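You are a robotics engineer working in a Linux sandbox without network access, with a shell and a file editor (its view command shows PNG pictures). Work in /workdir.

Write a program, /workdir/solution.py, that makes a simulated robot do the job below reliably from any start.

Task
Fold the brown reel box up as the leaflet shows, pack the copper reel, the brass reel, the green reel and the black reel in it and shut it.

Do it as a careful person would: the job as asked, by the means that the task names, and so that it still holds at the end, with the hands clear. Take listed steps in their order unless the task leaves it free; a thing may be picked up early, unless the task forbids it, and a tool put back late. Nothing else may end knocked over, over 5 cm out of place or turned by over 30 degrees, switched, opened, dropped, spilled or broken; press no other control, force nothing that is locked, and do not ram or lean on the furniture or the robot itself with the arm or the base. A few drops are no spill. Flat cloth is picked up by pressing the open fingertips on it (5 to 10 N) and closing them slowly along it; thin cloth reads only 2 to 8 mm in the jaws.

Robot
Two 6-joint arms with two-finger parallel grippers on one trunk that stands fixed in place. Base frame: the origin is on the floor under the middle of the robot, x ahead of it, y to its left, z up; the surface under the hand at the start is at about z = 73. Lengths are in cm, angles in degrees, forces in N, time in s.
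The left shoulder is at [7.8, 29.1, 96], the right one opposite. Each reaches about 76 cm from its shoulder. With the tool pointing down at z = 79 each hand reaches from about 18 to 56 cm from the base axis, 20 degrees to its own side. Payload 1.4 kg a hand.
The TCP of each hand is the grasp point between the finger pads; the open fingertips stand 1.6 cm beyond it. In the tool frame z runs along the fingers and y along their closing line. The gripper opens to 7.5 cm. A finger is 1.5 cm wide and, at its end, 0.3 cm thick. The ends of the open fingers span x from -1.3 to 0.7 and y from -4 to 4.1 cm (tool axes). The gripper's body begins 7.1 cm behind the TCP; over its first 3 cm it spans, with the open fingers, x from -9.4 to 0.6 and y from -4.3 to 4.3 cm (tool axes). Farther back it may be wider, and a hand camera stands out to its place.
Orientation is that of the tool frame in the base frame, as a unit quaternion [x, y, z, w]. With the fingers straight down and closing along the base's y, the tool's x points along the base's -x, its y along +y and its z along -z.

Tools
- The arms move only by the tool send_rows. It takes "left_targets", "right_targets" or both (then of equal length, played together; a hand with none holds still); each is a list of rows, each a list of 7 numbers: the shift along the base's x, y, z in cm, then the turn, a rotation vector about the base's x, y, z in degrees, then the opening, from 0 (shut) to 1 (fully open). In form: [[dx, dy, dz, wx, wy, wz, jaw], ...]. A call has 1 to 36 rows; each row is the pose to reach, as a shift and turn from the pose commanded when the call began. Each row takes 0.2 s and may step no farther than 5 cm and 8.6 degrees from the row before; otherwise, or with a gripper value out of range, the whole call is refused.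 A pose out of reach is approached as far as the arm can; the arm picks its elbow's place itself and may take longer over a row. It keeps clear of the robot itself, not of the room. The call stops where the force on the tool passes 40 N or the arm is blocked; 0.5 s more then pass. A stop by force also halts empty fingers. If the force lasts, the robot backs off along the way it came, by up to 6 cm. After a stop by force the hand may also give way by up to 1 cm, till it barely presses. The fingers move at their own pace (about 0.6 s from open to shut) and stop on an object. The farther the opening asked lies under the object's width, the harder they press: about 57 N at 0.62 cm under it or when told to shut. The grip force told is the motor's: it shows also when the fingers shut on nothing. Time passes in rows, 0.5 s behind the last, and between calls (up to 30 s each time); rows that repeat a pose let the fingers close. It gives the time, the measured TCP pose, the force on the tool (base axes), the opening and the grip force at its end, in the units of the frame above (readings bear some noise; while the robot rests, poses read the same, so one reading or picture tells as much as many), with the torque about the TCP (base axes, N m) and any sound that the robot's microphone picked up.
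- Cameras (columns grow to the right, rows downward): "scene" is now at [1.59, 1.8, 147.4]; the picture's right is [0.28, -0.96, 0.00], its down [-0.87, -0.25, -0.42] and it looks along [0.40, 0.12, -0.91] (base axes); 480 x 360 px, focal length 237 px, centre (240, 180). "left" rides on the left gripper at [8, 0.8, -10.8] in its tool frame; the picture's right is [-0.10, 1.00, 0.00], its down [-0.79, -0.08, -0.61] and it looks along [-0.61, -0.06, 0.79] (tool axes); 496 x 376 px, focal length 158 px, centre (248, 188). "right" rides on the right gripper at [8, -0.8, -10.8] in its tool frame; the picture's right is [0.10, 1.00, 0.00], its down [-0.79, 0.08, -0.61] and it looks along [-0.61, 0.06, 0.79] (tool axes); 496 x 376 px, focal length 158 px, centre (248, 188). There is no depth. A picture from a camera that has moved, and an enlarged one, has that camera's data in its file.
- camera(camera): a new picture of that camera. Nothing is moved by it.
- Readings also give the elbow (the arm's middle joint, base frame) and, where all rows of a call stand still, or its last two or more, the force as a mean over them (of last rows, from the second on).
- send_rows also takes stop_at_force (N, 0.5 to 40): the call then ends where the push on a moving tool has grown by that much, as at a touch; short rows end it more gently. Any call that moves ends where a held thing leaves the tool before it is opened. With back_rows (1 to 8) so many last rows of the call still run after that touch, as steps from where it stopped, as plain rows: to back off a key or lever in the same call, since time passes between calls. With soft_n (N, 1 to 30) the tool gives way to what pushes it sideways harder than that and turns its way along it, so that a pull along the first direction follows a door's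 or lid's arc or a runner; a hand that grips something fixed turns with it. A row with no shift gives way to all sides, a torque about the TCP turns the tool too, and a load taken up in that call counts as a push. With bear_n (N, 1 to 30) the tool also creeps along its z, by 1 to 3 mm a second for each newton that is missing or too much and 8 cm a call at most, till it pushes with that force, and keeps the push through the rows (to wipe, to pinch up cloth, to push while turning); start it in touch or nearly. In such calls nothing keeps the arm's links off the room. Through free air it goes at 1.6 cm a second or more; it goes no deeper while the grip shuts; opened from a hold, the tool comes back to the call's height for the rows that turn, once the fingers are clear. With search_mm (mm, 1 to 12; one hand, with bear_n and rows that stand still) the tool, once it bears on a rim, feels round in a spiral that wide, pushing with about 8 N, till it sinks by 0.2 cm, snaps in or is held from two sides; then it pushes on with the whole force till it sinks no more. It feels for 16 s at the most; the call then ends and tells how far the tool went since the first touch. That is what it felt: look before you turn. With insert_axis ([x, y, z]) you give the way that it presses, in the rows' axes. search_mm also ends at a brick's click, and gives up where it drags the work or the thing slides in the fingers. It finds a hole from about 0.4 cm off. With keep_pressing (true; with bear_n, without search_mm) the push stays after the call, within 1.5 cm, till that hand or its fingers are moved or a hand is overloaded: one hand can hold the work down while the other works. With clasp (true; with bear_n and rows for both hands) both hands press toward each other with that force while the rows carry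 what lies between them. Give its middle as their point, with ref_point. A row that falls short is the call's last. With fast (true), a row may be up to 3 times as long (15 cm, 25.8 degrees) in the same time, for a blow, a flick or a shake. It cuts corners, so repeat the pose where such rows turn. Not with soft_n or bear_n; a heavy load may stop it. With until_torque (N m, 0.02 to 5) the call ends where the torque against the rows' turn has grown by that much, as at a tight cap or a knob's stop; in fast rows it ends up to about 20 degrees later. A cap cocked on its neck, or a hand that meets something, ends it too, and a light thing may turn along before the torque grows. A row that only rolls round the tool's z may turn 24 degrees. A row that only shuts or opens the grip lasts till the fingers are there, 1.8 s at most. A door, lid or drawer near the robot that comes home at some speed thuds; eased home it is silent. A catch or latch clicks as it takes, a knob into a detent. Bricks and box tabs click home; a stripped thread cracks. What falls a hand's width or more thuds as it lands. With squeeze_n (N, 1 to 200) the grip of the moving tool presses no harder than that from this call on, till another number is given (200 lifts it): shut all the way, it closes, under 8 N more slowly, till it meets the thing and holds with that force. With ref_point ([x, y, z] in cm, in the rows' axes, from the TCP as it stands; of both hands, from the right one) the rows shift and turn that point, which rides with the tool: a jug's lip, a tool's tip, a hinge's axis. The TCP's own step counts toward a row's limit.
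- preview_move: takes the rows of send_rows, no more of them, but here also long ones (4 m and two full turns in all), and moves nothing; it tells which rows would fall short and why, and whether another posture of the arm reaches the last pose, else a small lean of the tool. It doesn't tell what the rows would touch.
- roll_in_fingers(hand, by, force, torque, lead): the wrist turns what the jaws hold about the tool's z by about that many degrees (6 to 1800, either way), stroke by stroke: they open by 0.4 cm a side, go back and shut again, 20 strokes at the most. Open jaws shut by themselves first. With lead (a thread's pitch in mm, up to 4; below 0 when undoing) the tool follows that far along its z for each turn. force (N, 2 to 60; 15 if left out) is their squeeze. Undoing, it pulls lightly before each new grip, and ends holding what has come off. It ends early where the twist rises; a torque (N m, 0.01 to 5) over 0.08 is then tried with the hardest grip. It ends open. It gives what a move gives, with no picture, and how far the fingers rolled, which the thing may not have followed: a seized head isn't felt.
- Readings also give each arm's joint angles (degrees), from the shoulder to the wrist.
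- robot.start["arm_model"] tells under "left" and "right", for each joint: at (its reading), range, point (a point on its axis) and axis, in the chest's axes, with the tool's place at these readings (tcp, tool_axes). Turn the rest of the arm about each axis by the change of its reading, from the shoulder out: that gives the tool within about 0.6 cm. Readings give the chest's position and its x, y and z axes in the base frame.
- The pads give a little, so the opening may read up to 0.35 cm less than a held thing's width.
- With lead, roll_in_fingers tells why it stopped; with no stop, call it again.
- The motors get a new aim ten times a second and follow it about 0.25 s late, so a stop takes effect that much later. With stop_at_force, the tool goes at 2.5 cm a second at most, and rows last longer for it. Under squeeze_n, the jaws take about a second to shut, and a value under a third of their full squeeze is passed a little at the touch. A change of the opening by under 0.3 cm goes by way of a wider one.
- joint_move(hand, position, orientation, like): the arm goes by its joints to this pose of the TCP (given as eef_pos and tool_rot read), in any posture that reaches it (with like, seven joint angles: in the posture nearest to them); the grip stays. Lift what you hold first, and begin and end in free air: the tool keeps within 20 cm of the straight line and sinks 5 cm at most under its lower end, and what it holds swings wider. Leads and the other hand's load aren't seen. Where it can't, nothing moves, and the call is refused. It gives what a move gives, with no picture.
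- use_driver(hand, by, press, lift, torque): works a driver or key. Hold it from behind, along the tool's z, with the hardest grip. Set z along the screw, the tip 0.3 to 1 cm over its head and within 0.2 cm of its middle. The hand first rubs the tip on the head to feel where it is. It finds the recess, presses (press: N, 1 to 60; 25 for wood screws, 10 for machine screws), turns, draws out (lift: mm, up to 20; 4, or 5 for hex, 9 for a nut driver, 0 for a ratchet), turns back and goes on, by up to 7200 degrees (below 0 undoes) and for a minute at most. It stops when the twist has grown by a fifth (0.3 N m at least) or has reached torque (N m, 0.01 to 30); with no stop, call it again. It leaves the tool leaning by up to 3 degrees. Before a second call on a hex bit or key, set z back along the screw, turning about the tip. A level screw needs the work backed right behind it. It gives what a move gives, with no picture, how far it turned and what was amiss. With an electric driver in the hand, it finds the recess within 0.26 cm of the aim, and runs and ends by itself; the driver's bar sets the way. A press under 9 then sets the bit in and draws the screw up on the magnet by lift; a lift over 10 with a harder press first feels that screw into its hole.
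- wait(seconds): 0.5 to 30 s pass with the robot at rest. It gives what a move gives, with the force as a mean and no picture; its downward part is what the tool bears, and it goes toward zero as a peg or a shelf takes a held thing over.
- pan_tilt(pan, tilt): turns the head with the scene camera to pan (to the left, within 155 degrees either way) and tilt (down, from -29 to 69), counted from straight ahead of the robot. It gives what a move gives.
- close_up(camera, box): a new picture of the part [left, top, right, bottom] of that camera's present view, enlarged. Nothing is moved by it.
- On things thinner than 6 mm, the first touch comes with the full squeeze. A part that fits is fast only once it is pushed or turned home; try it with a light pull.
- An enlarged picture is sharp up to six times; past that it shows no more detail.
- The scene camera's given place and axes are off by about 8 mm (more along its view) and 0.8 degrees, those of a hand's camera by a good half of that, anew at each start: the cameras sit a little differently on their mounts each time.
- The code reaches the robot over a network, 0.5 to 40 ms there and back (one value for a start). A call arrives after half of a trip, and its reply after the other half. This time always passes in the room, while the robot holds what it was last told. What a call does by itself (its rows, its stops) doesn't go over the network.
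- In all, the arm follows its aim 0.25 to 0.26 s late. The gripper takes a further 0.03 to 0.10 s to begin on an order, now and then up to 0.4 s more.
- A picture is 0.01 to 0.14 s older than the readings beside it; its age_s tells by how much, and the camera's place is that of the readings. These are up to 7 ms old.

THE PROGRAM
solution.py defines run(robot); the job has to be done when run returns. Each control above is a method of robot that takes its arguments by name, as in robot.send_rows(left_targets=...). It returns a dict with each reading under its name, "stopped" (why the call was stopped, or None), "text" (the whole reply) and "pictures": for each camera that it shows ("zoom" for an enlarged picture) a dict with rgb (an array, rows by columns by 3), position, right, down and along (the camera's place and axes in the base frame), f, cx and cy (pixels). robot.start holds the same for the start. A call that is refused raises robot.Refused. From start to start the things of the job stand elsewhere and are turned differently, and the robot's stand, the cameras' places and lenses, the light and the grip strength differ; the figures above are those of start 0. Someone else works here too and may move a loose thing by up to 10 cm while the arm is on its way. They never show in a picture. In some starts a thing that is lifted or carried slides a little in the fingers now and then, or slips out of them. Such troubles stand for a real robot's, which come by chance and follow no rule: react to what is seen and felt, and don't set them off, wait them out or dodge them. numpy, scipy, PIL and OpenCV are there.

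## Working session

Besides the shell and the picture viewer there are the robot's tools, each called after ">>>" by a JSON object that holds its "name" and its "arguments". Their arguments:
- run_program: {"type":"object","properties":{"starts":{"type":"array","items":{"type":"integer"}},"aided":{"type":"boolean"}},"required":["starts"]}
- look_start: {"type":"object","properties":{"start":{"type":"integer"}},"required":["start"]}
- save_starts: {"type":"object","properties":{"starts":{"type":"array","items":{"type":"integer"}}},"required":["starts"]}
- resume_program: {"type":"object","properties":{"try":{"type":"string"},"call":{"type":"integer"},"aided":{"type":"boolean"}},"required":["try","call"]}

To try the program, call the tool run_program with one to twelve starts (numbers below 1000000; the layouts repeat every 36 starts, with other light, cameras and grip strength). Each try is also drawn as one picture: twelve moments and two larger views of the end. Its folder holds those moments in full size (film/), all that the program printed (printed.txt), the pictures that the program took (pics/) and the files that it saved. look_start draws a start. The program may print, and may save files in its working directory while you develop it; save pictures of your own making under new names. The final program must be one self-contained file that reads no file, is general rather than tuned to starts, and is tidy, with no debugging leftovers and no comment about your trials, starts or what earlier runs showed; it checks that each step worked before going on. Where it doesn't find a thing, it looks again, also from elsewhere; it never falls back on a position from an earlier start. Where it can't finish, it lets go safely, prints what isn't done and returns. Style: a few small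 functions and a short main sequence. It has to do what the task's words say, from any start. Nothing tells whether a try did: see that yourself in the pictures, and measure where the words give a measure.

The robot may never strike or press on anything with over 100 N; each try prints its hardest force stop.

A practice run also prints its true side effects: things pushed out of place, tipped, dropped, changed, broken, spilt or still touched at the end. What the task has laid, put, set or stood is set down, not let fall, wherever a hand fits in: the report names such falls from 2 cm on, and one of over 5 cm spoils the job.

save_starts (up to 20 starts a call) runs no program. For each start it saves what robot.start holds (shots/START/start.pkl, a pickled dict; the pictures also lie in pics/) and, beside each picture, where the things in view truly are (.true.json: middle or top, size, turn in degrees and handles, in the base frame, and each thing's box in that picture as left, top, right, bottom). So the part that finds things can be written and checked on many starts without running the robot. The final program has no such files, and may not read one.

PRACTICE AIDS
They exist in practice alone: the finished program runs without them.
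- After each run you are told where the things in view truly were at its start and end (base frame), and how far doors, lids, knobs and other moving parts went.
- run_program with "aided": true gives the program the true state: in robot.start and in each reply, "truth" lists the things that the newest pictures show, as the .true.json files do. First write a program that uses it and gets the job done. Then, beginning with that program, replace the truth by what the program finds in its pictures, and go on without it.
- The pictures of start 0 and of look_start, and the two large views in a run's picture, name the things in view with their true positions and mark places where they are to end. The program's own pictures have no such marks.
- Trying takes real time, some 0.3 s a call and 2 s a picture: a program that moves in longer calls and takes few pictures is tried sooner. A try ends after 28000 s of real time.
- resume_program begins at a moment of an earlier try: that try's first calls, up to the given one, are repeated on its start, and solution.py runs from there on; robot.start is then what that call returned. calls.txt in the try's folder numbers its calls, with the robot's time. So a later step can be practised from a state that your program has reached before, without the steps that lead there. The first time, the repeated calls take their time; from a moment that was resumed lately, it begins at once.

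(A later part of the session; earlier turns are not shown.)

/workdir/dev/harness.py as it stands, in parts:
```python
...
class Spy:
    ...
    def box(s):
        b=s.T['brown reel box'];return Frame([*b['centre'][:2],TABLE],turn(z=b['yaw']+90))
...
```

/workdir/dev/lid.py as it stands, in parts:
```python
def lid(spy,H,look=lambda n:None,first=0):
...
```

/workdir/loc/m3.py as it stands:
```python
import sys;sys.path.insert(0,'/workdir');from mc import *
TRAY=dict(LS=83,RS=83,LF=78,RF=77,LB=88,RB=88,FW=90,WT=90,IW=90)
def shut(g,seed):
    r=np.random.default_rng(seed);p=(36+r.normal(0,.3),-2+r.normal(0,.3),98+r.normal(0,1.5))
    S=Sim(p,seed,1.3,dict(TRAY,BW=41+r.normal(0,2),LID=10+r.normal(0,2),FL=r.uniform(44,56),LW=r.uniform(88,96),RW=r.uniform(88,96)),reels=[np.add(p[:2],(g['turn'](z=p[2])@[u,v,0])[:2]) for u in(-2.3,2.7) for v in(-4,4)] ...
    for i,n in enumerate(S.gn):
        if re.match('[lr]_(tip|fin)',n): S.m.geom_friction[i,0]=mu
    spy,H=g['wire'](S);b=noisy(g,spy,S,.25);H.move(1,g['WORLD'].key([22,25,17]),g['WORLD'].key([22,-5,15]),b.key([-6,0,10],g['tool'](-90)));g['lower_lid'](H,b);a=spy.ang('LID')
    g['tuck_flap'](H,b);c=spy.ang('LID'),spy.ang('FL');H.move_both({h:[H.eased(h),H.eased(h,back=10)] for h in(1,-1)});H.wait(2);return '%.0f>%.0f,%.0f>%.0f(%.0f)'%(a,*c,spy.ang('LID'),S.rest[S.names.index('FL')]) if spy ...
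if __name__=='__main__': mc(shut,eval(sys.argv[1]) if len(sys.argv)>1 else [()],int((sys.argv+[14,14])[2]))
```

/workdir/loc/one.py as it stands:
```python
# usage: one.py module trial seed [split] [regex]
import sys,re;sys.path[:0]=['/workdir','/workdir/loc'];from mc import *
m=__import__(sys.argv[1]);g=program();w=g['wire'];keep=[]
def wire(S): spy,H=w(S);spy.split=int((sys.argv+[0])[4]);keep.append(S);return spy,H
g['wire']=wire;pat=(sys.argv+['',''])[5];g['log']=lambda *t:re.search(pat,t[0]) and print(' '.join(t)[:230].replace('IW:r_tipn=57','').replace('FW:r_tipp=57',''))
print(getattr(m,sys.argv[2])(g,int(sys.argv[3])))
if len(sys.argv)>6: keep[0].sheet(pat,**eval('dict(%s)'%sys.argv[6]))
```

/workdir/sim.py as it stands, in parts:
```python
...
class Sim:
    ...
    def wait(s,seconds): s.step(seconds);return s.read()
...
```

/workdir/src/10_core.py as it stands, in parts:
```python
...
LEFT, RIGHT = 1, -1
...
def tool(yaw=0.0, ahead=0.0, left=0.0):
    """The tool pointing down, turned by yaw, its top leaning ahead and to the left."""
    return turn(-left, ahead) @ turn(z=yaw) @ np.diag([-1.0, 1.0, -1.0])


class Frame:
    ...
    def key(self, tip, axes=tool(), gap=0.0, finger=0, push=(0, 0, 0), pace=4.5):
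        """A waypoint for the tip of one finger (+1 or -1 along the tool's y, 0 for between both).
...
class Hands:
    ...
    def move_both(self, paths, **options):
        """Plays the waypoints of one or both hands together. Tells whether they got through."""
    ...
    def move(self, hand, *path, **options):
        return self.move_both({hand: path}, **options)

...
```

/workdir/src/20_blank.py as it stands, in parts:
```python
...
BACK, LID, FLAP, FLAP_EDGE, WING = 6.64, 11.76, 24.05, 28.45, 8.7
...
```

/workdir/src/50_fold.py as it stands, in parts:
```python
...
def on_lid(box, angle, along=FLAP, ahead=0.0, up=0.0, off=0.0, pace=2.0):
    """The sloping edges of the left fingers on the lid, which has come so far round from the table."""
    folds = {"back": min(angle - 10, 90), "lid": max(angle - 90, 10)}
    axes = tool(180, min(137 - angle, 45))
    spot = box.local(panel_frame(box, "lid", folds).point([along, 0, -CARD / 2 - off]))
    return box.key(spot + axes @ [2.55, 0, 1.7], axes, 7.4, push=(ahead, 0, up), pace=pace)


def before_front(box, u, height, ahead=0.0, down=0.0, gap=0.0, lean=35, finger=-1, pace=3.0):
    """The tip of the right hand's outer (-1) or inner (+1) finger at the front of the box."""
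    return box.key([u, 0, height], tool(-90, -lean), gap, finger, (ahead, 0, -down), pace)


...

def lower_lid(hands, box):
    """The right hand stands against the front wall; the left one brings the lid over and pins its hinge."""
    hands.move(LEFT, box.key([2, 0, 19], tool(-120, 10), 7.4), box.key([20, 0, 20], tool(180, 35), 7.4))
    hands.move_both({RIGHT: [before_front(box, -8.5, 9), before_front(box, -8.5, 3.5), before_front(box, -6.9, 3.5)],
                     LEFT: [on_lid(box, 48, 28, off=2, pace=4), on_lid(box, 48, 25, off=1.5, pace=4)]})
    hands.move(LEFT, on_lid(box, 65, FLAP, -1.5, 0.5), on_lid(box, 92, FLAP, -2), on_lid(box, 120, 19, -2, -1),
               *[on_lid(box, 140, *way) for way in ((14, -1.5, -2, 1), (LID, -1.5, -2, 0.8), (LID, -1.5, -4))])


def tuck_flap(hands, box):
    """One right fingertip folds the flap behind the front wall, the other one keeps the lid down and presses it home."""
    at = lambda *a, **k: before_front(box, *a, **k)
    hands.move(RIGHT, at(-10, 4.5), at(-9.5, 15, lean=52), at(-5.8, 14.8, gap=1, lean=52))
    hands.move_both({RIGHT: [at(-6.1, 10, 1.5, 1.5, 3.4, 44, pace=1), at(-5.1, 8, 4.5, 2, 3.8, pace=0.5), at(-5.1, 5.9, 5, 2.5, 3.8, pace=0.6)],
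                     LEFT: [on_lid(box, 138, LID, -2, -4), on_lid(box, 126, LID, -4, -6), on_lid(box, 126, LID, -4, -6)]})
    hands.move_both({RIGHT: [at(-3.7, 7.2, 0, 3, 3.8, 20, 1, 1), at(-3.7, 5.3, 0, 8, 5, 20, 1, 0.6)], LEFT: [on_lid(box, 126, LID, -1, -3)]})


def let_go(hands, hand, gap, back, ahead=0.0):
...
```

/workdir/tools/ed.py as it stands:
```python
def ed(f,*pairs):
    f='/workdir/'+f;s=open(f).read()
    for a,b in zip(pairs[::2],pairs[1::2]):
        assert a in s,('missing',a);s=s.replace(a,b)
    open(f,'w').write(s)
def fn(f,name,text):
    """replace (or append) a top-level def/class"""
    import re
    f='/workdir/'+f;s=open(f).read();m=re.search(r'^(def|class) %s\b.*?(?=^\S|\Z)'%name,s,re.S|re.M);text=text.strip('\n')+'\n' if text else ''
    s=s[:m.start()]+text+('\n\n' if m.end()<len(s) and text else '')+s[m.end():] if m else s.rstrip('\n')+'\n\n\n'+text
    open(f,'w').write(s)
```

```bash
cd /workdir && python3 loc/one.py m3 shut 3 0 'lower_lid|shut' | head -4; python3 loc/one.py m3 shut 0 3 'lower_lid.(21)|tuck' "views=[(188,5)],span=22,at=(0,0,7),cols=6,W=280"; python3 loc/one.py m3 shut 1 3 'tuck' | tail -9
```

```text
#1 shut t=4 box(36.7,-2.7,0.0;98/0) RS=88 LS=88 RF=89 LF=89 RB=88 LB=88 FW=90 WT=90 IW=90 BW=37 LID=8 FL=49 RW=89 LW=92 |l e-0.3,-0.5,-1.5 F30 w-0.05 >>stopped: the force passed its limit !!ik left [47, 76, 17, 88, 90, 55] 1.5 
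#2 lower_lid t=7 |l F6 w7.40 
#3 lower_lid t=9 box(36.7,-2.4,0.0;97/0) |l F5 w7.40 |r e-0.7,-0.1,-0.3 F3 w-0.05 
#4 lower_lid t=14 box(37.0,-2.4,0.0;98/0) RB=90 LB=90 BW=90 LID=48 |l e0.5,-1.2,1.1 F11 w7.40 FL:l_tipn=3 LID:l_tipn=15 BW:RB=2 BW:LB=2 LID:l_finn=6
#21 lower_lid.21 t=20 |l e0.5,-0.6,0.5 F12 w7.40 LID:l_tipn=9 LID:l_finn=2
#22 tuck_flap.3 t=21 box(36.6,-1.7,0.0;98/0) |r F4 w-0.05 BW:LB=2 BW:RB=2 LID:l_tipn=12 LID:l_finn=3
#23 tuck_flap.6 t=22 |r F4 w-0.05 BW:LB=2 BW:RB=2 LID:l_tipn=11 LID:l_finn=3
#24 tuck_flap.9 t=23 box(36.9,-1.9,0.0;99/0) |r F9 w1.00 BW:LB=2 LID:l_tipn=11 LID:l_finn=2
#25 tuck_flap.3 t=24 FL=69 |l F8 w7.39 |r F5 w2.20 LID:l_tipn=8 LID:l_finn=2
#26 tuck_flap.6 t=25 BW=87 LID=56 FL=80 |l F6 w7.39 |r F7 w3.40 LID:l_tipn=9 FL:r_tipn=2 FL:r_tipp=4
#27 tuck_flap.9 t=26 box(37.7,-1.4,0.0;101/0) BW=82 LID=65 FL=72 |l F8 w7.39 |r F12 w3.63 B:copper=2 LID:l_tipn=17 FL:r_tipp=14 FL:r_tipn=2 LB:LW=6 RB:RW=6 LID:l_tipp=11
#28 tuck_flap.12 t=27 box(38.0,-1.1,0.0;101/0) RB=92 LB=92 BW=90 LID=61 FL=112 |l F10 w7.40 |r F6 w3.81 B:brass=2 LID:l_tipp=17 LID:l_tipn=17 FL:r_tipp=14 LB:LW=5 RB:RW=6 FL:r_tipn=4 LID:r_tipp=12 GAP1.9,l_finp,r_tipp
#29 tuck_flap.15 t=28 LID=69 FL=121 |l e0.9,-0.8,1.0 F10 w7.39 |r e1.1,0.9,0.3 F7 w3.82/2 BW:LB=4 BW:RB=4 LID:l_tipp=6 LID:l_tipn=13 FL:r_tipn=4 BW:l_tipp=5 BW:l_tipn=17 LID:r_tipp=5
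#30 tuck_flap.3 t=29 box(37.9,-1.6,0.0;100/0) LID=75 FL=108 |l F4 w7.40 |r F3 w3.85/5 BW:LB=5 BW:RB=5 BW:l_tipp=4 BW:l_tipn=15 LID:r_tipp=8 FL:r_tipn=5
#31 tuck_flap.6 t=30 LID=93 FL=86 |l F2 w7.40 |r F5 w4.41 LID:r_tipp=5 FL:r_tipn=3 FL:IW=2
#32 tuck_flap.9 t=31 RB=89 LB=89 BW=87 LID=96 FL=82 |l e0.2,-0.5,0.1 F1 w7.40 |r e-0.0,-0.4,-0.4 F11 w5.01/1 B:FL=7 LID:r_tipp=9 BW:l_tipp=2
ok63
#25 tuck_flap.3 t=24 FL=67 |l F7 w7.39 |r F5 w2.20 LID:l_tipn=13 LID:l_finn=2 FL:r_tipn=2
#26 tuck_flap.6 t=25 box(37.2,-2.0,0.0;100/0) LID=56 FL=81 |l F5 w7.39 |r F6 w3.40 LID:l_tipn=11 FL:r_tipn=3
#27 tuck_flap.9 t=26 box(37.5,-2.1,0.0;100/0) BW=84 LID=63 FL=96 |l F7 w7.40 |r F9 w3.65 LID:l_tipn=15 FL:r_tipn=5 LID:l_tipp=10
#28 tuck_flap.12 t=27 box(37.8,-2.4,0.0;100/0) LID=69 FL=115 |l F7 w7.40 |r F8 w3.81/1 FL:r_tipn=5 LID:l_tipp=11 LID:l_tipn=20 LB:LW=3 RB:RW=2 GAP1.9,l_finp,r_tipp
#29 tuck_flap.15 t=28 LID=75 FL=120 |l e0.9,-0.9,0.7 F8 w7.39 |r e1.0,0.6,0.3 F8 w3.83/3 LID:l_tipp=8 FL:r_tipn=5 LID:l_tipn=12 LB:LW=2 LID:r_tipp=7 BW:l_tipn=8 BW:l_tipp=5
#30 tuck_flap.3 t=29 box(38.1,-2.1,0.0;99/0) BW=90 FL=111 |l F4 w7.40 |r F4 w3.88/7 BW:l_tipn=9 LID:l_tipn=5 LID:r_tipp=11 FL:r_tipn=7
#31 tuck_flap.6 t=30 BW=88 LID=81 FL=95 |l F2 w7.40 |r F12 w4.39 LID:r_tipp=9 FL:r_tipn=6 FL:IW=3
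#32 tuck_flap.9 t=31 BW=85 FL=93 |l e0.2,-0.5,0.2 F2 w7.40 |r e0.8,1.4,2.2 F19 w4.96 B:black=2 FL:IW=2 LID:r_tipp=4 LB:LW=4
48>81,93>44(63)
```

View /workdir/pics/m.png

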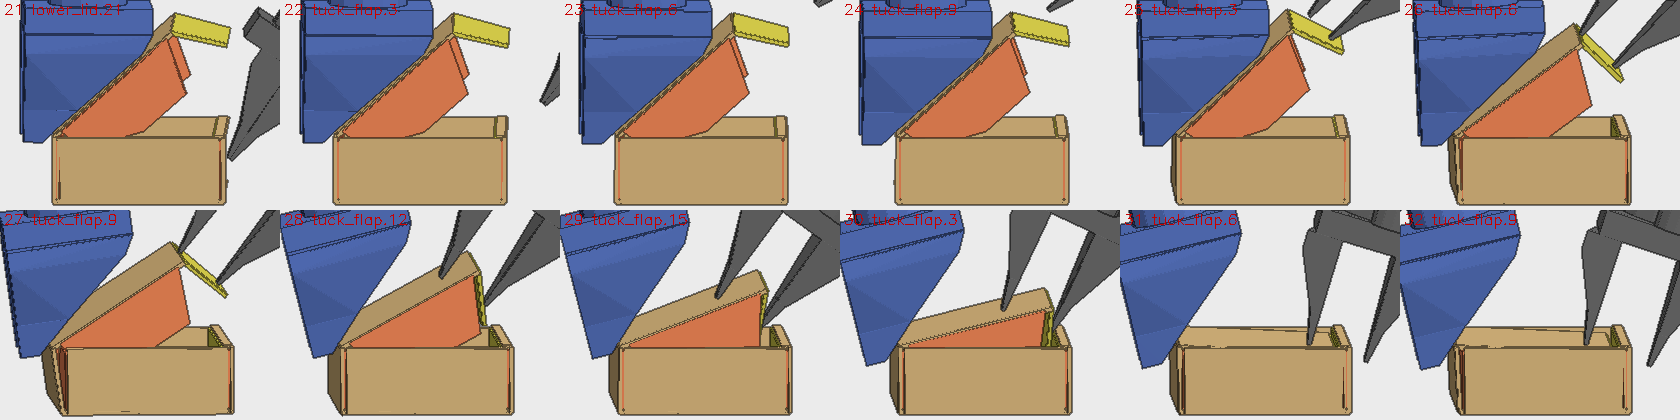

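```bash
cd /workdir && PYTHONPATH=tools python3 - <<'E'
from ed import *
F='src/50_fold.py'
ed('loc/m3.py',"H.move(1,g['WORLD'].key([22,25,17]),g['WORLD'].key([22,-5,15]),b.key([-6,0,10],g['tool'](-90)));","H.move(1,g['WORLD'].key([32,30,20]),b.key([14,0,21],g['tool'](-150,20)));",
"    spy,H=g['wire'](S);","    for h in MODEL: S.m.geom_conaffinity[S.m.geom(h[0]+'_cam').id]&=7\n    spy,H=g['wire'](S);")
ed(F,"(LID, -1.5, -4))","(LID, -1.5, -3))")
fn(F,'tuck_flap','''
def tuck_flap(hands, box):
    """One right fingertip folds the flap behind the front wall, the other one keeps the lid down and presses it home."""
    at = lambda *a, **k: before_front(box, *a, **k)
    hands.move(RIGHT, at(-10, 4.5), at(-9.5, 15, lean=50), at(-5.8, 14.8, gap=3, lean=50))
    hands.move_both({RIGHT: [at(-5.9, 10, 1.5, 1.5, 5.2, 44, pace=1), at(-5.3, 8, 4, 2, 4.4, 38, pace=0.5), at(-5.3, 5.9, 4.5, 2.5, 3.7, pace=0.6)],
                     LEFT: [on_lid(box, 137, LID, -1.5, -3), on_lid(box, 130, LID, -3, -4), on_lid(box, 130, LID, -3, -4)]})
    hands.move_both({RIGHT: [at(-3.7, 7.2, 0, 3, 4, 15, 1, 1.5), at(-3.7, 5.2, 0, 8, 4.5, 2, 1, 1)], LEFT: [on_lid(box, 120, LID, -0.5, -1)]})
''')
E
time python3 loc/m3.py "[(),[('([u, 0, h','([u-.5, 0, h')],[('([u, 0, h','([u+.5, 0, h')]]"
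```

```text
[] ok64!l_m5,r_tipp0.2 ok53!l_m5,r_tipp0.4 ok54!l_m5,r_tipp0.6 ok54!l_m5,r_tipp0.3 ok58!l_m5,r_tipp0.2 ok59!l_m5,r_tipp0.6 49>93,86>86(61)!l_m5,r_tipp0.7 47>89,90>45(66)!l_m5,r_tipp0.6 ok52!l_m5,r_tipp0.7 48>87,-80>60(-26)!l_m5,r_tipp0.7 ok51!l_m5,r_tipp0.5 ok57!l_m5,r_tipp0.2 47>90,88>46(65)!l_m5,r_tipp0.2 60>60,114>40(60)!l_m5,r_tipp0.1
['([u-.5, 0, h'] ok61!l_m5,r_tipp0.6 ok52!l_m5,r_tipp0.8 ok54!l_m5,r_tipp1.0 ok52!l_m5,r_tipp0.7 ok55!l_m5,r_tipp0.6 ok54!l_m5,r_tipp1.0 ok58 47>62,50>45(49)!l_m5,r_tipp1.0 ok51 47>88,1>47(21) ok49!l_m5,r_tipp0.9 ok56!l_m5,r_tipp0.6 47>63,94>44(43)!l_m5,r_tipp0.6 60>55,57>37(57)!l_m5,r_tipp0.5
['([u+.5, 0, h'] 48>90,88>46(67)!l_m5,r_tipp-0.2 ok56!l_m5,r_tipp-0.0 ok55!l_m5,r_finp0.2 ok56!l_m5,r_tipp-0.1 46>88,91>45(63)!l_m5,r_tipp-0.2 ok61!l_m5,r_finp0.2 49>92,86>48(66)!l_m5,r_tipp0.1 47>89,89>46(64)!l_m5,r_finp0.2 ok54!l_m5,r_finp0.3 48>62,41>47(51)!stop!l_m5,r_tipp0.2 ok52!l_m5,r_tipp0.0 ok57!l_m5,r_tipp-0.2 47>91,87>47(69)!l_m5,r_tipp-0.2 60>61,-0>42(23)!cam!l_m5,r_tipp-0.3
real	1m29.158s
user	2m34.749s
sys	0m0.208s
```

```bash
cd /workdir && grep -h "tuck\|lower" runs/044_start0/log.txt | cut -c1-170; sed -n '/^def tuck_flap/,/^def let_go/p' runs/044_start0/solution.py; grep -h "tuck\|lower" runs/045_start0/log.txt | cut -c1-170
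```

```text
#98 lower_lid t=244 box(36.5,-1.8,0.0;98/0) RS=89 LS=90 RB=89 LB=89 FW=90 WT=80 IW=99 BW=39 LID=8 FL=48 RW=93 LW=90 |l F3 w0.00 
#99 lower_lid t=248 |l F2 w0.00 |r F2 w7.46 
#100 lower_lid t=251 BW=90 LID=60 |l e-0.3,0.9,-0.9 F4 w0.00 
#101 tuck_flap.4 t=253 |r F1 w7.46 
#102 tuck_flap.8 t=254 |r F2 w7.46 
#103 tuck_flap.12 t=255 LID=64 FL=56 |r e-0.2,-0.3,-0.6 F2 w7.46 
#104 tuck_flap.4 t=256 |l F3 w0.00 
#105 tuck_flap.8 t=257 |l F1 w0.00 
#106 tuck_flap.4 t=259 BW=89 LID=68 FL=90 |l F6 w0.00 |r F6 w7.47 
#107 tuck_flap.8 t=260 box(36.7,-4.8,0.4;96/3) BW=59 LID=35 |l F2 w0.00 |r F2 w7.47 
#108 tuck_flap.12 t=261 |l e0.4,-1.3,0.5 F2 w0.00 |r e-1.1,0.4,-1.0 F1 w7.47 
#109 tuck_flap.4 t=262 box(37.0,-5.2,0.0;94/0) BW=49 FL=50 |l F2 w0.00 |r F2 w7.47 
#110 tuck_flap.8 t=264 BW=87 LID=48 |l F4 w0.00 |r F1 w7.47 
#111 tuck_flap.12 t=265 box(37.1,-5.5,0.0;94/0) BW=90 LID=45 FL=54 |l e-0.4,1.5,0.8 F16 w0.00 |r e-1.0,-0.6,-1.4 F3 w7.47 
#112 tuck_flap.4 t=266 LID=81 FL=-47 |l e-0.4,0.7,0.1 F12 w0.00 |r e-0.5,-0.5,-0.6 F3 w7.47 
def tuck_flap(hands, box):
    """The right fingertips take over the flap and steer it behind the front wall; the left hand backs the box."""
    def behind(u, height, ahead=0.0):
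        return box.key([u, 0, height], tool(-90, 30), push=(ahead, 0, 0), pace=3)

    hands.move(RIGHT, before_front(box, -11, 4.5), before_front(box, -10.5, 11.8), before_front(box, -6.5, 12),
               before_front(box, -5.9, 9.7, 0, 2.3, 1))
    hands.move(LEFT, behind(1.5, 11), behind(8, 7.5), behind(8, 4), behind(7.2, 4))
    hands.move_both({RIGHT: [before_front(box, -5.1, 9, 3.5, 3, 0.5), before_front(box, -4.7, 8.3, 5.5, 3, 0.5), before_front(box, -5.1, 5.8, 5.5, 5, 0.6)],
                     LEFT: [behind(7.2, 4, -2), behind(7.2, 4, -4.5), behind(7.2, 4, -4.5)]})
    hands.move_both({RIGHT: [before_front(box, -5.7, 5.8, 1.5, 5)], LEFT: [behind(7.2, 4), behind(8.2, 4), behind(8, 7.5), behind(1, 9.5), on_lid(box, 169, 0, -3)]})
    hands.move_both({RIGHT: [before_front(box, -6, 6), before_front(box, -8, 6.8), before_front(box, -10, 7)],
                     LEFT: [on_lid(box, 170, 0, -4), on_lid(box, 176, 0, -6), on_lid(box, 180, 0, -9)]})


def let_go(hands, hand, gap, back, ahead=0.0):
#98 lower_lid t=244 box(36.5,-1.8,0.0;98/0) RS=89 LS=90 RB=89 LB=89 FW=90 WT=80 IW=99 BW=39 LID=8 RW=93 LW=90 |l F1 w0.00 
#99 lower_lid t=248 |l F1 w0.00 |r F2 w7.46 
#100 lower_lid t=251 BW=90 LID=59 |l e-0.3,0.8,-0.9 F3 w0.00 
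#101 tuck_flap.3 t=252 |r F1 w7.46 
#102 tuck_flap.6 t=254 |r F1 w7.46 
#103 tuck_flap.9 t=254 |r F1 w7.46 
#104 tuck_flap.3 t=256 |l F1 w0.00 |r F3 w7.46 
#105 tuck_flap.6 t=257 box(36.2,-0.4,0.0;99/0) LID=64 |l F2 w0.00 |r F3 w7.46 
#106 tuck_flap.9 t=258 box(36.0,0.4,0.0;99/0) LID=68 |l e0.2,-0.1,-0.5 F4 w0.00 |r e-0.4,0.7,0.1 F3 w7.46 
#107 tuck_flap.3 t=259 box(35.9,0.7,0.0;100/0) LID=77 |l F3 w0.00 |r F2 w7.46 
#108 tuck_flap.6 t=260 LID=82 |l e0.1,0.0,-0.9 F2 w0.00 |r e-0.6,0.9,-0.0 F0 w7.46 
#109 tuck_flap.3 t=261 LID=87 |l e-0.1,0.5,-0.0 F12 w0.00 |r F1 w7.46 
```

```bash
cd /workdir && PYTHONPATH=tools python3 - <<'E'
from ed import *
F='src/50_fold.py'
ed(F,"box, 140, *way","box, 132, *way","on_lid(box, 120, 19, -2, -1)","on_lid(box, 117, 19, -2, -1)")
fn(F,'tuck_flap','''
def tuck_flap(hands, box):
    """One right fingertip folds the flap behind the front wall, the other one keeps the lid down and presses it home."""
    at = lambda *a, **k: before_front(box, *a, **k)
    hands.move(RIGHT, at(-9, 4.5), at(-8.5, 16.5, lean=48), at(-4.3, 16.3, lean=48))
    hands.move_both({RIGHT: [at(-5.2, 12.2, 0, 1.5, 2.5, 46, pace=1.2), at(-5.9, 9.7, 1.5, 1.5, 4.8, 42, pace=0.8),
                             at(-5.1, 7.7, 4, 2, 4.4, 36, pace=0.5), at(-5.2, 5.9, 4.5, 2.5, 3.8, 33, pace=0.6)],
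                     LEFT: [on_lid(box, 130, LID, *push) for push in ((-1, -3), (-1, -4), (-2.5, -5))]})
    hands.move_both({RIGHT: [at(-3.7, 7.2, 0, 3, 4, 15, 1, 1.5), at(-3.7, 5.2, 0, 8, 4.5, 2, 1, 1)], LEFT: [on_lid(box, 120, LID, -0.5, -1)]})
    hands.wait(6)
''')
ed('loc/m3.py',"H.move(1,g['WORLD'].key([32,30,20]),b.key([14,0,21],g['tool'](-150,20)));","H.move(1,g['WORLD'].key([32,32,20]),b.key([20,0,23],g['tool'](-150,35)),b.key([8,0,21],g['tool'](-150,20)));")
E
time python3 loc/m3.py "[(),[('([u, 0, h','([u-.5, 0, h')],[('([u, 0, h','([u+.5, 0, h')]]"
```

```text
[] 40>48,94>33(66)!cam ok53 ok55 ok53 ok57 ok62 ok63 39>46,98>31(71)!cam ok57 40>37,67>32(67) ok49 ok56 ok64 64>92,4>52(29)
['([u-.5, 0, h'] 40>41,68>32(67)!cam ok52 ok54 40>76,90>75(52) ok55 41>40,66>33(65) ok62 39>40,69>31(69)!cam ok53 40>37,66>31(66) 41>76,90>75(52) 39>43,66>32(66) 39>41,71>31(70)!cam 59>51,69>36(69)
['([u+.5, 0, h'] ok67 ok55 ok57!l_body,r_finp1.0 ok55 ok62 ok65!l_body,r_finp1.0 ok64!l_finp,r_tipp1.0 39>60,151>25(83)!cam!l_body,r_finp1.0 ok58!l_body,r_finp1.0 40>40,95>32(69)!cam!l_body,r_finp1.0 ok50 ok57 ok64 82>92,3>53(28)
real	1m43.704s
user	3m2.661s
sys	0m0.311s
```

```bash
cd /workdir && python3 loc/one.py m3 shut 13 0 'lower_lid|shut' | head -4; python3 loc/one.py m3 shut 7 2 '^#?(3[5-9]|4[0-6]) ' "views=[(188,5)],span=22,at=(0,0,8),cols=6,W=280"; python3 -c "
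import numpy as np
for s in range(14):
    r=np.random.default_rng(s);[r.normal() for i in range(5)];a=r.uniform(44,56);r.uniform();r.uniform();print(s,round(a),round(r.uniform(.45,1),2),end=' | ')"
```

```text
#1 shut t=3 box(36.6,-2.8,0.0;99/0) RS=88 LS=88 RF=89 LF=89 RB=88 LB=88 FW=90 WT=90 IW=90 BW=38 LID=12 FL=55 RW=88 LW=93 |l e-0.2,-0.0,-0.6 F7 w-0.05 
#2 lower_lid t=7 |l F6 w7.40 
#3 lower_lid t=9 |l F5 w7.40 |r F3 w-0.05 
#4 lower_lid t=13 box(37.9,-2.6,0.0;99/0) RS=92 LS=92 RB=100 LB=99 BW=81 LID=64 RW=101 LW=105 |l e2.6,-3.9,4.2 F21 w7.39 B:black=2 FL:l_tipn=3 LID:l_tipn=27 LID:l_tipp=2 LB:LW=24 RB:RW=29 B:LF=2
#35 tuck_flap.2 t=28 FL=58 |l F9 w7.39 |r F4 w1.00 BW:LB=2 BW:RB=2 LID:l_tipn=9 LID:l_finn=3
#36 tuck_flap.4 t=29 box(36.7,-1.8,0.0;97/0) FL=76 |l F6 w7.40 |r F6 w1.99 BW:LB=2 BW:RB=2 LID:l_tipn=8 LID:l_finn=2 FL:r_tipn=2
#37 tuck_flap.6 t=29 LID=41 FL=85 |l F4 w7.40 |r F6 w3.07 BW:LB=2 BW:RB=2 LID:l_tipn=7 FL:r_tipn=2
#38 tuck_flap.8 t=30 RB=90 LB=90 BW=88 |l F5 w7.40 |r F8 w4.23 LID:l_tipn=6 FL:r_tipp=5 LID:l_tipp=4 LID:l_finn=3
#39 tuck_flap.10 t=31 box(37.1,-2.0,0.0;97/0) BW=80 LID=50 FL=92 |l F6 w7.39 |r F11 w4.72 LID:l_tipp=5 LID:l_finn=4 FL:r_tipp=7 LID:l_tipn=7 LID:l_finp=2
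#40 tuck_flap.12 t=32 RB=88 LB=88 BW=70 LID=59 FL=101 |l F7 w7.39 |r F12 w4.56 LID:l_tipp=7 LID:l_tipn=9 LID:l_finn=4 FL:r_tipp=10 LB:LW=3 RB:RW=3
#41 tuck_flap.14 t=33 box(37.6,-2.2,0.0;98/0) FL=123 LW=90 |l F8 w7.39 |r F15 w4.40 LID:l_tipp=8 LID:l_tipn=6 FL:r_tipp=12 LB:LW=3 RB:RW=6 LID:l_finn=4 LID:l_finp=6 GAP1.5,l_body,r_finp
#42 tuck_flap.16 t=33 FL=135 |l F8 w7.39 |r F9 w4.09 B:green=2 B:black=2 LID:l_tipp=10 LID:l_finp=4 FL:r_tipp=14 LB:LW=5 RB:RW=7 LID:l_tipn=11 LID:l_finn=5 GAP1.7,l_body,r_finp
#43 tuck_flap.18 t=34 box(37.9,-2.6,0.0;98/0) BW=75 LID=52 FL=124 |l e0.7,-0.5,0.8 F8 w7.40 |r e0.6,0.7,0.2 F6 w3.79 FL:r_tipp=6 LB:LW=2 RB:RW=2 LID:l_tipp=7 LID:l_finp=2 LID:l_finn=4 LID:l_tipn=9
#44 tuck_flap.2 t=35 box(38.0,-3.0,0.0;98/0) LID=48 FL=103 LW=89 |l F5 w7.40 |r F9 w3.93 LID:l_finn=2 FL:r_tipp=3 LID:l_tipp=7 LID:l_finp=3 LID:l_tipn=6 FL:r_finp=2
#45 tuck_flap.4 t=36 BW=73 LID=46 FL=96 |l F4 w7.40 |r F9 w4.12 LID:l_tipp=6 LID:l_finp=3 FL:r_finp=2
#46 tuck_flap.6 t=37 BW=71 LID=47 FL=104 |l F3 w7.40 |r F10 w4.37 LID:l_tipp=2 FL:r_finp=2 LID:l_finp=2
40>47,100>31(72)
0 55 0.75 | 1 49 0.75 | 2 53 0.6 | 3 49 0.85 | 4 49 0.93 | 5 49 0.48 | 6 48 0.48 | 7 54 0.89 | 8 49 0.51 | 9 55 0.46 | 10 46 0.68 | 11 55 0.97 | 12 47 0.94 | 13 55 0.95 | 
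```

View /workdir/pics/m.png

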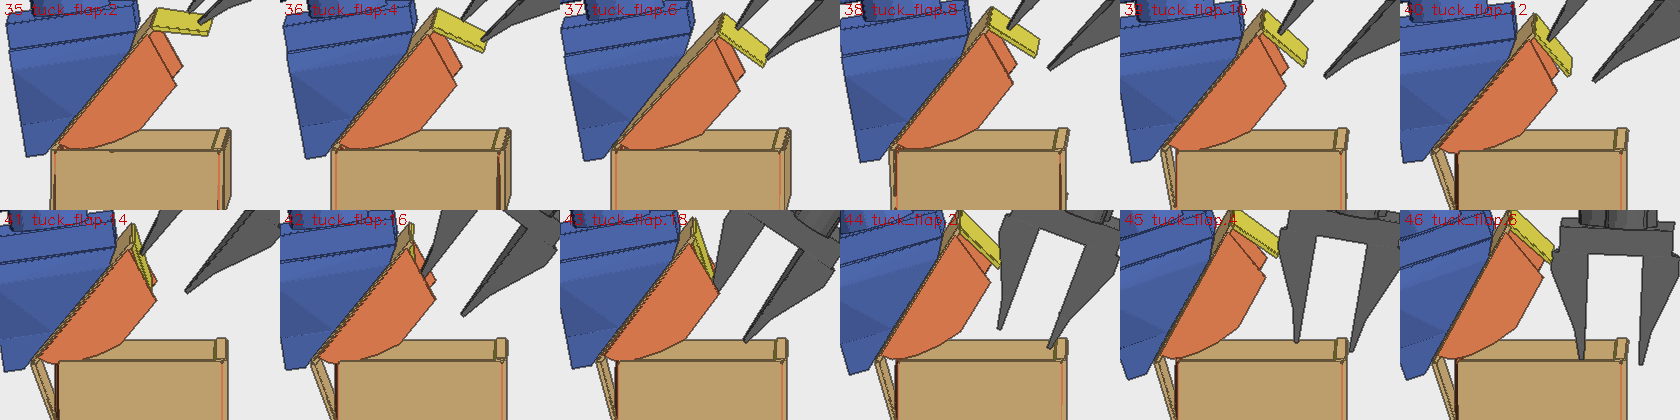

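```bash
cd /workdir && PYTHONPATH=tools python3 - <<'E'
from ed import *
F='src/50_fold.py'
fn(F,'on_lid','''
def from_behind(box, u, height, ahead=0.0, down=0.0, pace=2.0):
    """Both tips of the open left hand, which leans back over the lid."""
    return box.key([u, 0, height], tool(180, 48), 7.4, push=(-ahead, 0, -down), pace=pace)
''')
fn(F,'lower_lid','''
def lower_lid(hands, box):
    """The right hand stands against the front wall; the left one brings the lid over."""
    at = lambda *a, **k: from_behind(box, *a, **k)
    hands.move(LEFT, box.key([2, 0, 19], tool(-120, 10), 7.4), box.key([20, 0, 20], tool(180, 35), 7.4))
    hands.move_both({RIGHT: [before_front(box, -8.5, 9), before_front(box, -8.5, 3.5), before_front(box, -6.9, 3.5)],
                     LEFT: [at(23, 17, pace=4), at(22, 11, pace=4)]})
    hands.move(LEFT, at(15.5, 13.2, 1.5), at(8, 14.5, 2), at(3.3, 12, 2.5, 1.2, 1.5), at(1.2, 8.6, 1.5, 3.2, 1.2))
''')
ed(F,"gap=0.0, lean=35, finger=-1","gap=0.0, lean=45, finger=1")
fn(F,'tuck_flap','''
def tuck_flap(hands, box):
    """One right fingertip takes over the lid, the other one folds the flap behind the front wall; the left hand backs the box."""
    at = lambda *a, **k: before_front(box, *a, **k)
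    hands.move(RIGHT, at(-11, 4.5), at(-10, 13.5, lean=35), at(-2.4, 13, gap=4.4, lean=18), at(-2.4, 9.6, 0.5, 2.3, 4.4, 15, pace=1))
    hands.move(LEFT, *[from_behind(box, *spot, pace=3) for spot in ((3, 9.3), (8.7, 7), (8.7, 3.8), (7.3, 3.8))])
    hands.move_both({RIGHT: [at(-2.2, 9.4, 4, 2.3, 3.7, 40, pace=1), at(-2.1, 8, 4.5, 3, 3.7, 35, pace=0.4)],
                     LEFT: [from_behind(box, 7.3, 3.8, 1.5)]})
    hands.move_both({RIGHT: [at(-3.4, 7.1, 0, 4, 4.2, 15, pace=1.5), at(-3.5, 5.2, 0, 8, 4.7, 2, pace=1)], LEFT: [from_behind(box, 7.3, 3.8)]})
    hands.wait(6)
''')
E
time python3 loc/m3.py "[(),[('([u, 0, height], tool(-90, -lean','([u-.5, 0, height], tool(-90, -lean')],[('([u, 0, height], tool(-90, -lean','([u+.5, 0, height], tool(-90, -lean')]]"
```

```text
[] 63>88,5>59(29) 64>88,6>59(28) 61>88,7>59(30) 66>88,8>49(29) 58>88,7>59(28) 63>88,7>59(28) 60>88,6>59(27) 60>88,7>60(30) 62>88,10>59(30) 60>88,7>59(30) 68>88,5>59(26) 63>88,11>51(33) 63>88,6>59(27) 72>89,8>59(31)
['([u-.5, 0, height], tool(-90, -lean'] 62>88,4>59(29) 62>88,7>59(28) 59>89,8>45(30) 63>89,7>51(28) 56>88,7>59(28) 63>88,6>50(27) 58>88,6>59(27) 58>88,7>59(30) 59>88,10>59(30) 60>88,6>50(30) 67>89,4>59(25) 60>88,11>49(33) 62>88,6>59(27) 72>89,7>59(30)
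['([u+.5, 0, height], tool(-90, -lean'] 65>88,5>59(29) 66>88,7>59(28) 63>88,7>59(30) 69>88,8>60(29) 60>88,7>59(28) 65>88,7>59(28) 62>88,6>59(27) 62>88,6>59(30) 63>88,11>59(31) 61>88,7>59(30) 70>89,4>59(25) 66>88,12>60(33) 64>88,6>59(27) 73>89,8>59(31)
real	1m45.997s
user	3m4.923s
sys	0m0.173s
```

```bash
cd /workdir && python3 loc/one.py m3 shut 1 4 'lower_lid.(12|16)|tuck' "views=[(188,5)],span=24,at=(0,0,8),cols=6,W=260" | cut -c1-170
```

```text
#7 lower_lid.12 t=8 |l F8 w7.40 
#8 lower_lid.16 t=9 |l F8 w7.40 
#11 lower_lid.12 t=13 |l F5 w7.40 |r F4 w-0.05 
#14 lower_lid.12 t=16 RB=90 LB=90 BW=90 LID=33 |l F9 w7.40 LID:l_tipn=3
#15 lower_lid.16 t=17 LID=64 |l e0.2,-0.7,0.6 F9 w7.40 LID:l_tipn=4
#16 tuck_flap.4 t=19 |r F3 w-0.05 LID:l_tipn=3
#17 tuck_flap.8 t=20 LID=66 |r F8 w2.93 LID:l_tipn=3
#18 tuck_flap.12 t=21 LID=68 FL=54 |r F4 w4.40 LID:l_tipn=3 LID:l_tipp=2
#19 tuck_flap.16 t=21 LID=70 FL=58 |r e-0.0,-0.2,-0.4 F5 w4.40 
#20 tuck_flap.4 t=23 |l F8 w7.40 
#21 tuck_flap.8 t=24 box(36.5,-1.5,0.0;97/0) |l F9 w7.40 FL:r_tipn=2 BW:l_tipn=5
#22 tuck_flap.4 t=25 LID=72 FL=76 |l F7 w7.40 |r F6 w4.01/1 BW:l_tipn=6 FL:r_tipn=4
#23 tuck_flap.8 t=26 LID=74 FL=78 |l F7 w7.40 |r F11 w3.72/1 BW:l_tipn=6 FL:r_tipn=9 FL:FW=4
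#24 tuck_flap.12 t=27 LID=76 FL=74 |l e-0.0,0.5,-0.5 F7 w7.40 |r e0.5,-1.1,-0.0 F15 w3.72/2 FL:FW=7 BW:l_tipn=6 FL:r_tipn=11
#25 tuck_flap.4 t=28 LID=83 FL=50 |l F4 w7.40 |r F8 w4.21 FL:FW=6 BW:RB=2 BW:l_tipn=6 FL:r_tipn=9 BW:LB=2 LID:r_tipp=2
#26 tuck_flap.8 t=29 LID=88 FL=9 |l F3 w7.40 |r e0.2,0.0,0.6 F15 w4.70 FL:WT=8 BW:LB=2 BW:RB=2 BW:l_tipn=4 LID:r_tipp=12
#27 tuck_flap(w) t=35 box(37.2,-1.6,0.0;99/0) FL=6 B:green=2 B:black=2 FL:WT=15 LID:r_tipp=17 BW:l_tipn=6 FL:r_tipn=5
64>89,6>59(28)
```

View /workdir/pics/m.png

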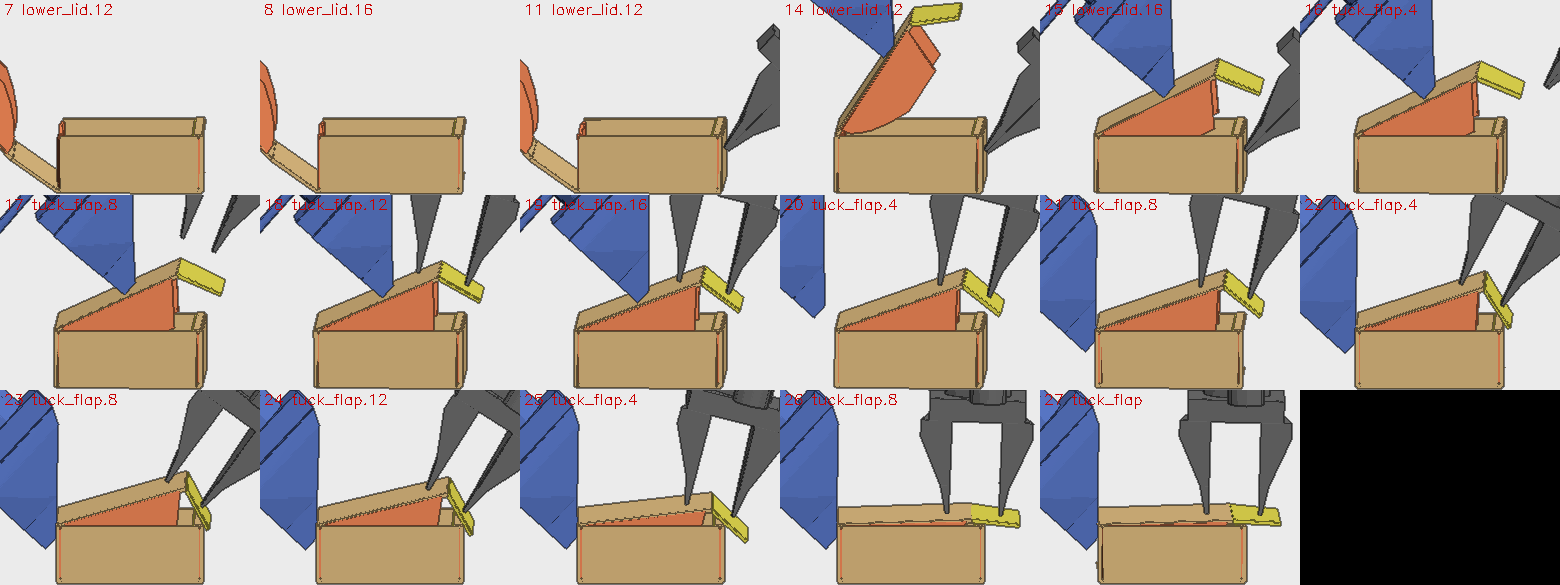

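```bash
cd /workdir && PYTHONPATH=tools python3 - <<'E'
from ed import *
F='src/50_fold.py'
ed(F,"at(1.2, 8.6, 1.5, 3.2, 1.2)","at(1.7, 9, 1.5, 3.2, 1.2)","at(-10, 13.5, lean=35), at(-2.4, 13, gap=4.4, lean=18), at(-2.4, 9.6, 0.5, 2.3, 4.4, 15, pace=1)","at(-10, 14.5, lean=35), at(-2, 15, gap=4.4, lean=20), at(-2, 10.8, 0.5, 2, 4.4, 18, pace=1)",
"at(-2.2, 9.4, 4, 2.3, 3.7, 40, pace=1), at(-2.1, 8, 4.5, 3, 3.7, 35, pace=0.4)","at(-1.9, 10.4, 4, 2, 3.6, 38, pace=1), at(-2, 7.9, 4.5, 3, 3.6, 33, pace=0.5)","(7.3, 3.8)","(7.5, 3.8)","7.3, 3.8","7.5, 3.8")
E
time python3 loc/m3.py "[(),[('([u, 0, height], tool(-90, -lean','([u-.5, 0, height], tool(-90, -lean')],[('([u, 0, height], tool(-90, -lean','([u+.5, 0, height], tool(-90, -lean')],[('([u, 0, height], tool(-90, -lean','([u, 0, height+.5], tool(-90, -lean')],[('([u, 0, height], tool(-90, -lean','([u, 0, height-.5], tool(-90, -lean')]]" 12
```

```text
[] ok57 58>88,7>59(29) ok53 58>89,7>46(28) 53>88,9>59(29) ok51 ok50 ok56 57>88,10>59(30) ok56 60>88,5>59(26) 54>88,13>49(34)
['([u-.5, 0, height], tool(-90, -lean'] ok56 56>88,7>59(29) 53>76,90>75(53) 55>89,8>51(29) 51>88,9>59(30) 57>89,6>50(28) 53>76,90>42(52) ok56 54>88,11>59(31) 54>88,6>49(30) 59>89,5>59(26) 52>87,14>49(35)
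['([u+.5, 0, height], tool(-90, -lean'] ok57 60>88,7>59(28) ok53 61>88,9>48(30) 56>88,8>59(29) ok51 58>88,7>59(28) ok57 59>88,11>59(31) ok56 63>88,5>59(26) 57>76,90>41(56)
['([u, 0, height+.5], tool(-90, -lean'] ok57 58>88,6>50(28) ok53 58>87,17>49(35) 53>88,13>60(32) ok51 55>88,11>49(31) ok56 57>87,18>48(36) ok56 60>89,4>59(25) 54>87,21>59(40)
['([u, 0, height-.5], tool(-90, -lean'] ok57 58>88,8>59(29) ok53 58>88,8>59(29) 53>88,8>59(29) ok51 ok50 ok56 57>88,11>59(30) ok55 60>88,7>59(27) 54>76,90>41(55)
real	2m18.281s
user	4m32.058s
sys	0m0.153s
```

```bash
cd /workdir && python3 loc/one.py m3 shut 1 2 '^#?(3[6-9]|4[0-7]) ' "views=[(188,5)],span=20,at=(0,0,7),cols=6,W=260" | cut -c1-170
```

```text
#36 tuck_flap.16 t=28 LID=65 FL=59 |r F5 w4.40 FL:r_tipn=2
#37 tuck_flap.2 t=29 |l F8 w7.40 
#38 tuck_flap.4 t=30 LID=67 |l F8 w7.40 
#39 tuck_flap.6 t=31 |l F5 w7.40 
#40 tuck_flap.8 t=31 |l F9 w7.40 FL:r_tipn=2 BW:l_tipn=4
#41 tuck_flap.2 t=32 LID=68 FL=72 |l F7 w7.40 |r F8 w4.09 BW:l_tipn=4 FL:r_tipn=3
#42 tuck_flap.4 t=33 BW=89 FL=84 |l F7 w7.40 |r F6 w3.77/1 BW:l_tipn=6 FL:r_tipn=5
#43 tuck_flap.6 t=34 box(36.8,-1.4,0.0;98/0) LID=71 FL=87 |l F6 w7.40 |r F8 w3.61/1 BW:l_tipn=5 FL:r_tipn=5
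#44 tuck_flap.8 t=35 |l F6 w7.40 |r F12 w3.61 FL:WT=7 BW:l_tipn=7 FL:r_tipn=11
#45 tuck_flap.10 t=35 BW=87 LID=73 |l F7 w7.40 |r F16 w3.60 FL:WT=11 BW:l_tipn=8 FL:r_tipn=13
#46 tuck_flap.12 t=36 FL=86 |l e0.0,0.7,-0.5 F7 w7.40 |r e0.6,-0.3,1.4 F17 w3.60 FL:WT=13 BW:l_tipn=9 FL:r_tipn=15
#47 tuck_flap.2 t=37 BW=90 LID=81 FL=57 |l F5 w7.40 |r F8 w4.01 FL:WT=12 BW:l_tipn=7 FL:r_tipn=13 LID:r_tipp=2
58>88,7>59(28)
```

View /workdir/pics/m.png

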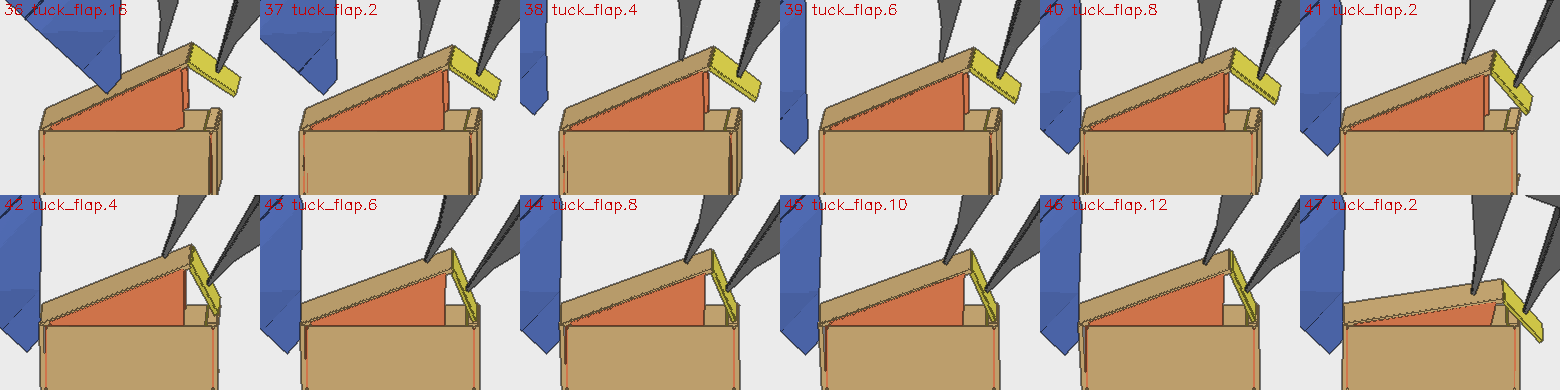

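```bash
cd /workdir && PYTHONPATH=tools python3 - <<'E'
from ed import *
F='src/50_fold.py'
ed(F,"at(-2, 15, gap=4.4, lean=20), at(-2, 10.8, 0.5, 2, 4.4, 18, pace=1)","at(-2, 14.5, gap=5, lean=10), at(-2, 10.6, 0, 2, 5, 5, pace=1)",
"at(-1.9, 10.4, 4, 2, 3.6, 38, pace=1), at(-2, 7.9, 4.5, 3, 3.6, 33, pace=0.5)","at(-1.6, 10.6, 4, 2.5, 3.5, 38, pace=1), at(-2.2, 8.1, 4.5, 3, 3.5, 39, pace=0.5)")
ed('loc/m3.py',"'ok%.0f'%S.rest[S.names.index('FL')]","'ok%.0f'%max(np.degrees(q[S.ja[S.names.index('FL')]]) for t,q in S.film)","g['tuck_flap'](H,b);","spy.split=5;g['tuck_flap'](H,b);spy.split=0;")
E
time python3 loc/m3.py "[(),[('([u, 0, height], tool(-90, -lean','([u-.5, 0, height], tool(-90, -lean')],[('([u, 0, height], tool(-90, -lean','([u+.5, 0, height], tool(-90, -lean')]]" 12
```

```text
[] ok115 ok99 ok99 58>76,90>75(52) ok101 ok102 ok100 ok109 57>88,10>59(31) ok105 ok93 ok100
['([u-.5, 0, height], tool(-90, -lean'] ok110 56>76,90>42(52) ok95 55>76,90>75(52) 51>88,8>59(30) ok96 ok95 ok106 54>88,10>59(30) ok100 59>89,5>59(26) 52>76,90>41(55)
['([u+.5, 0, height], tool(-90, -lean'] ok120 ok103 ok102 61>76,90>37(53) ok104 ok108 ok105 ok112 59>76,90>41(52) ok110 ok94 ok103
real	1m35.645s
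user	3m7.788s
sys	0m0.156s
```

```bash
cd /workdir && python3 loc/one.py m3 shut 3 2 'tuck' | tail -5| cut -c1-200;  python3 loc/one.py m3 shut 8 2 'tuck' | tail -7| cut -c1-200; python3 loc/m3.py "[[('at(-1.6, 10.6, 4,','at(-1, 10.8, 5,'),('at(-2.2, 8.1, 4.5, 3','at(-1.6, 8.1, 5, 3'),('at(-3.4, 7.1','at(-2.8, 7.1'),('at(-3.5, 5.2','at(-2.9, 5.2')]]" 20
```

```text
#36 tuck_flap.15 t=33 LID=77 FL=95 |l e0.2,0.5,-0.5 F5 w7.40 |r e0.2,-0.6,-0.0 F9 w3.54/4 BW:l_tipn=8 FL:r_tipn=9 LID:r_tipp=6 FL:IW=5
#37 tuck_flap.5 t=34 box(38.3,-2.6,0.0;97/0) LID=88 FL=90 |l F2 w7.40 |r F6 w4.34/1 FL:IW=4 BW:l_tipn=9 FL:r_tipn=3 LID:r_tipp=6
#38 tuck_flap.10 t=35 LID=96 FL=82 |l F2 w7.40 |r e0.3,0.4,-0.5 F9 w4.71 FL:IW=4 LID:r_tipp=8 B:FL=5
#39 tuck_flap(w) t=41 B:FL=7 FL:IW=3 LID:r_tipp=10 LB:LW=2
ok97
#33 tuck_flap.5 t=29 box(36.1,-2.5,0.0;96/0) LID=65 FL=77 |l F3 w7.40 |r F9 w4.18 LID:r_tipp=2 FL:r_tipn=5 BW:l_tipn=4
#34 tuck_flap.10 t=31 box(36.3,-2.2,0.0;96/0) BW=88 LID=68 FL=94 |l F4 w7.40 |r F9 w3.51/1 BW:l_tipn=7 FL:r_tipn=7
#35 tuck_flap.15 t=32 LID=71 FL=96 |l e0.3,0.6,-0.6 F5 w7.40 |r e0.5,-0.3,1.1 F14 w3.52/2 BW:l_tipn=6 FL:r_tipn=10 FL:WT=5 LID:r_tipp=2
#36 tuck_flap.5 t=33 BW=90 LID=84 FL=46 |l F2 w7.40 |r F10 w4.33 FL:WT=8 BW:l_tipn=7 LID:r_tipp=11 FL:r_tipn=8 BW:LB=2 BW:RB=2
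#37 tuck_flap.10 t=34 LID=87 FL=23 |l e0.1,0.2,-0.5 F2 w7.40 |r e0.5,0.3,1.0 F16 w4.70 BW:LB=2 BW:RB=2 BW:l_tipn=3 LID:r_tipp=15 FL:WT=9
#38 tuck_flap(w) t=41 box(36.7,-2.2,0.0;97/0) FL=10 FL:WT=12 BW:l_tipn=4 LID:r_tipp=18
57>88,10>59(31)
['at(-1, 10.8, 5,', 'at(-1.6, 8.1, 5, 3', 'at(-2.8, 7.1', 'at(-2.9, 5.2'] ok132 ok113 ok109 ok108 ok115 ok123 55>95,83>86(65) ok122 ok104 55>94,84>44(67) ok107 ok109 57>89,90>81(67) ok103 ok116 ok103 ok108 ok118 ok102 ok112
```

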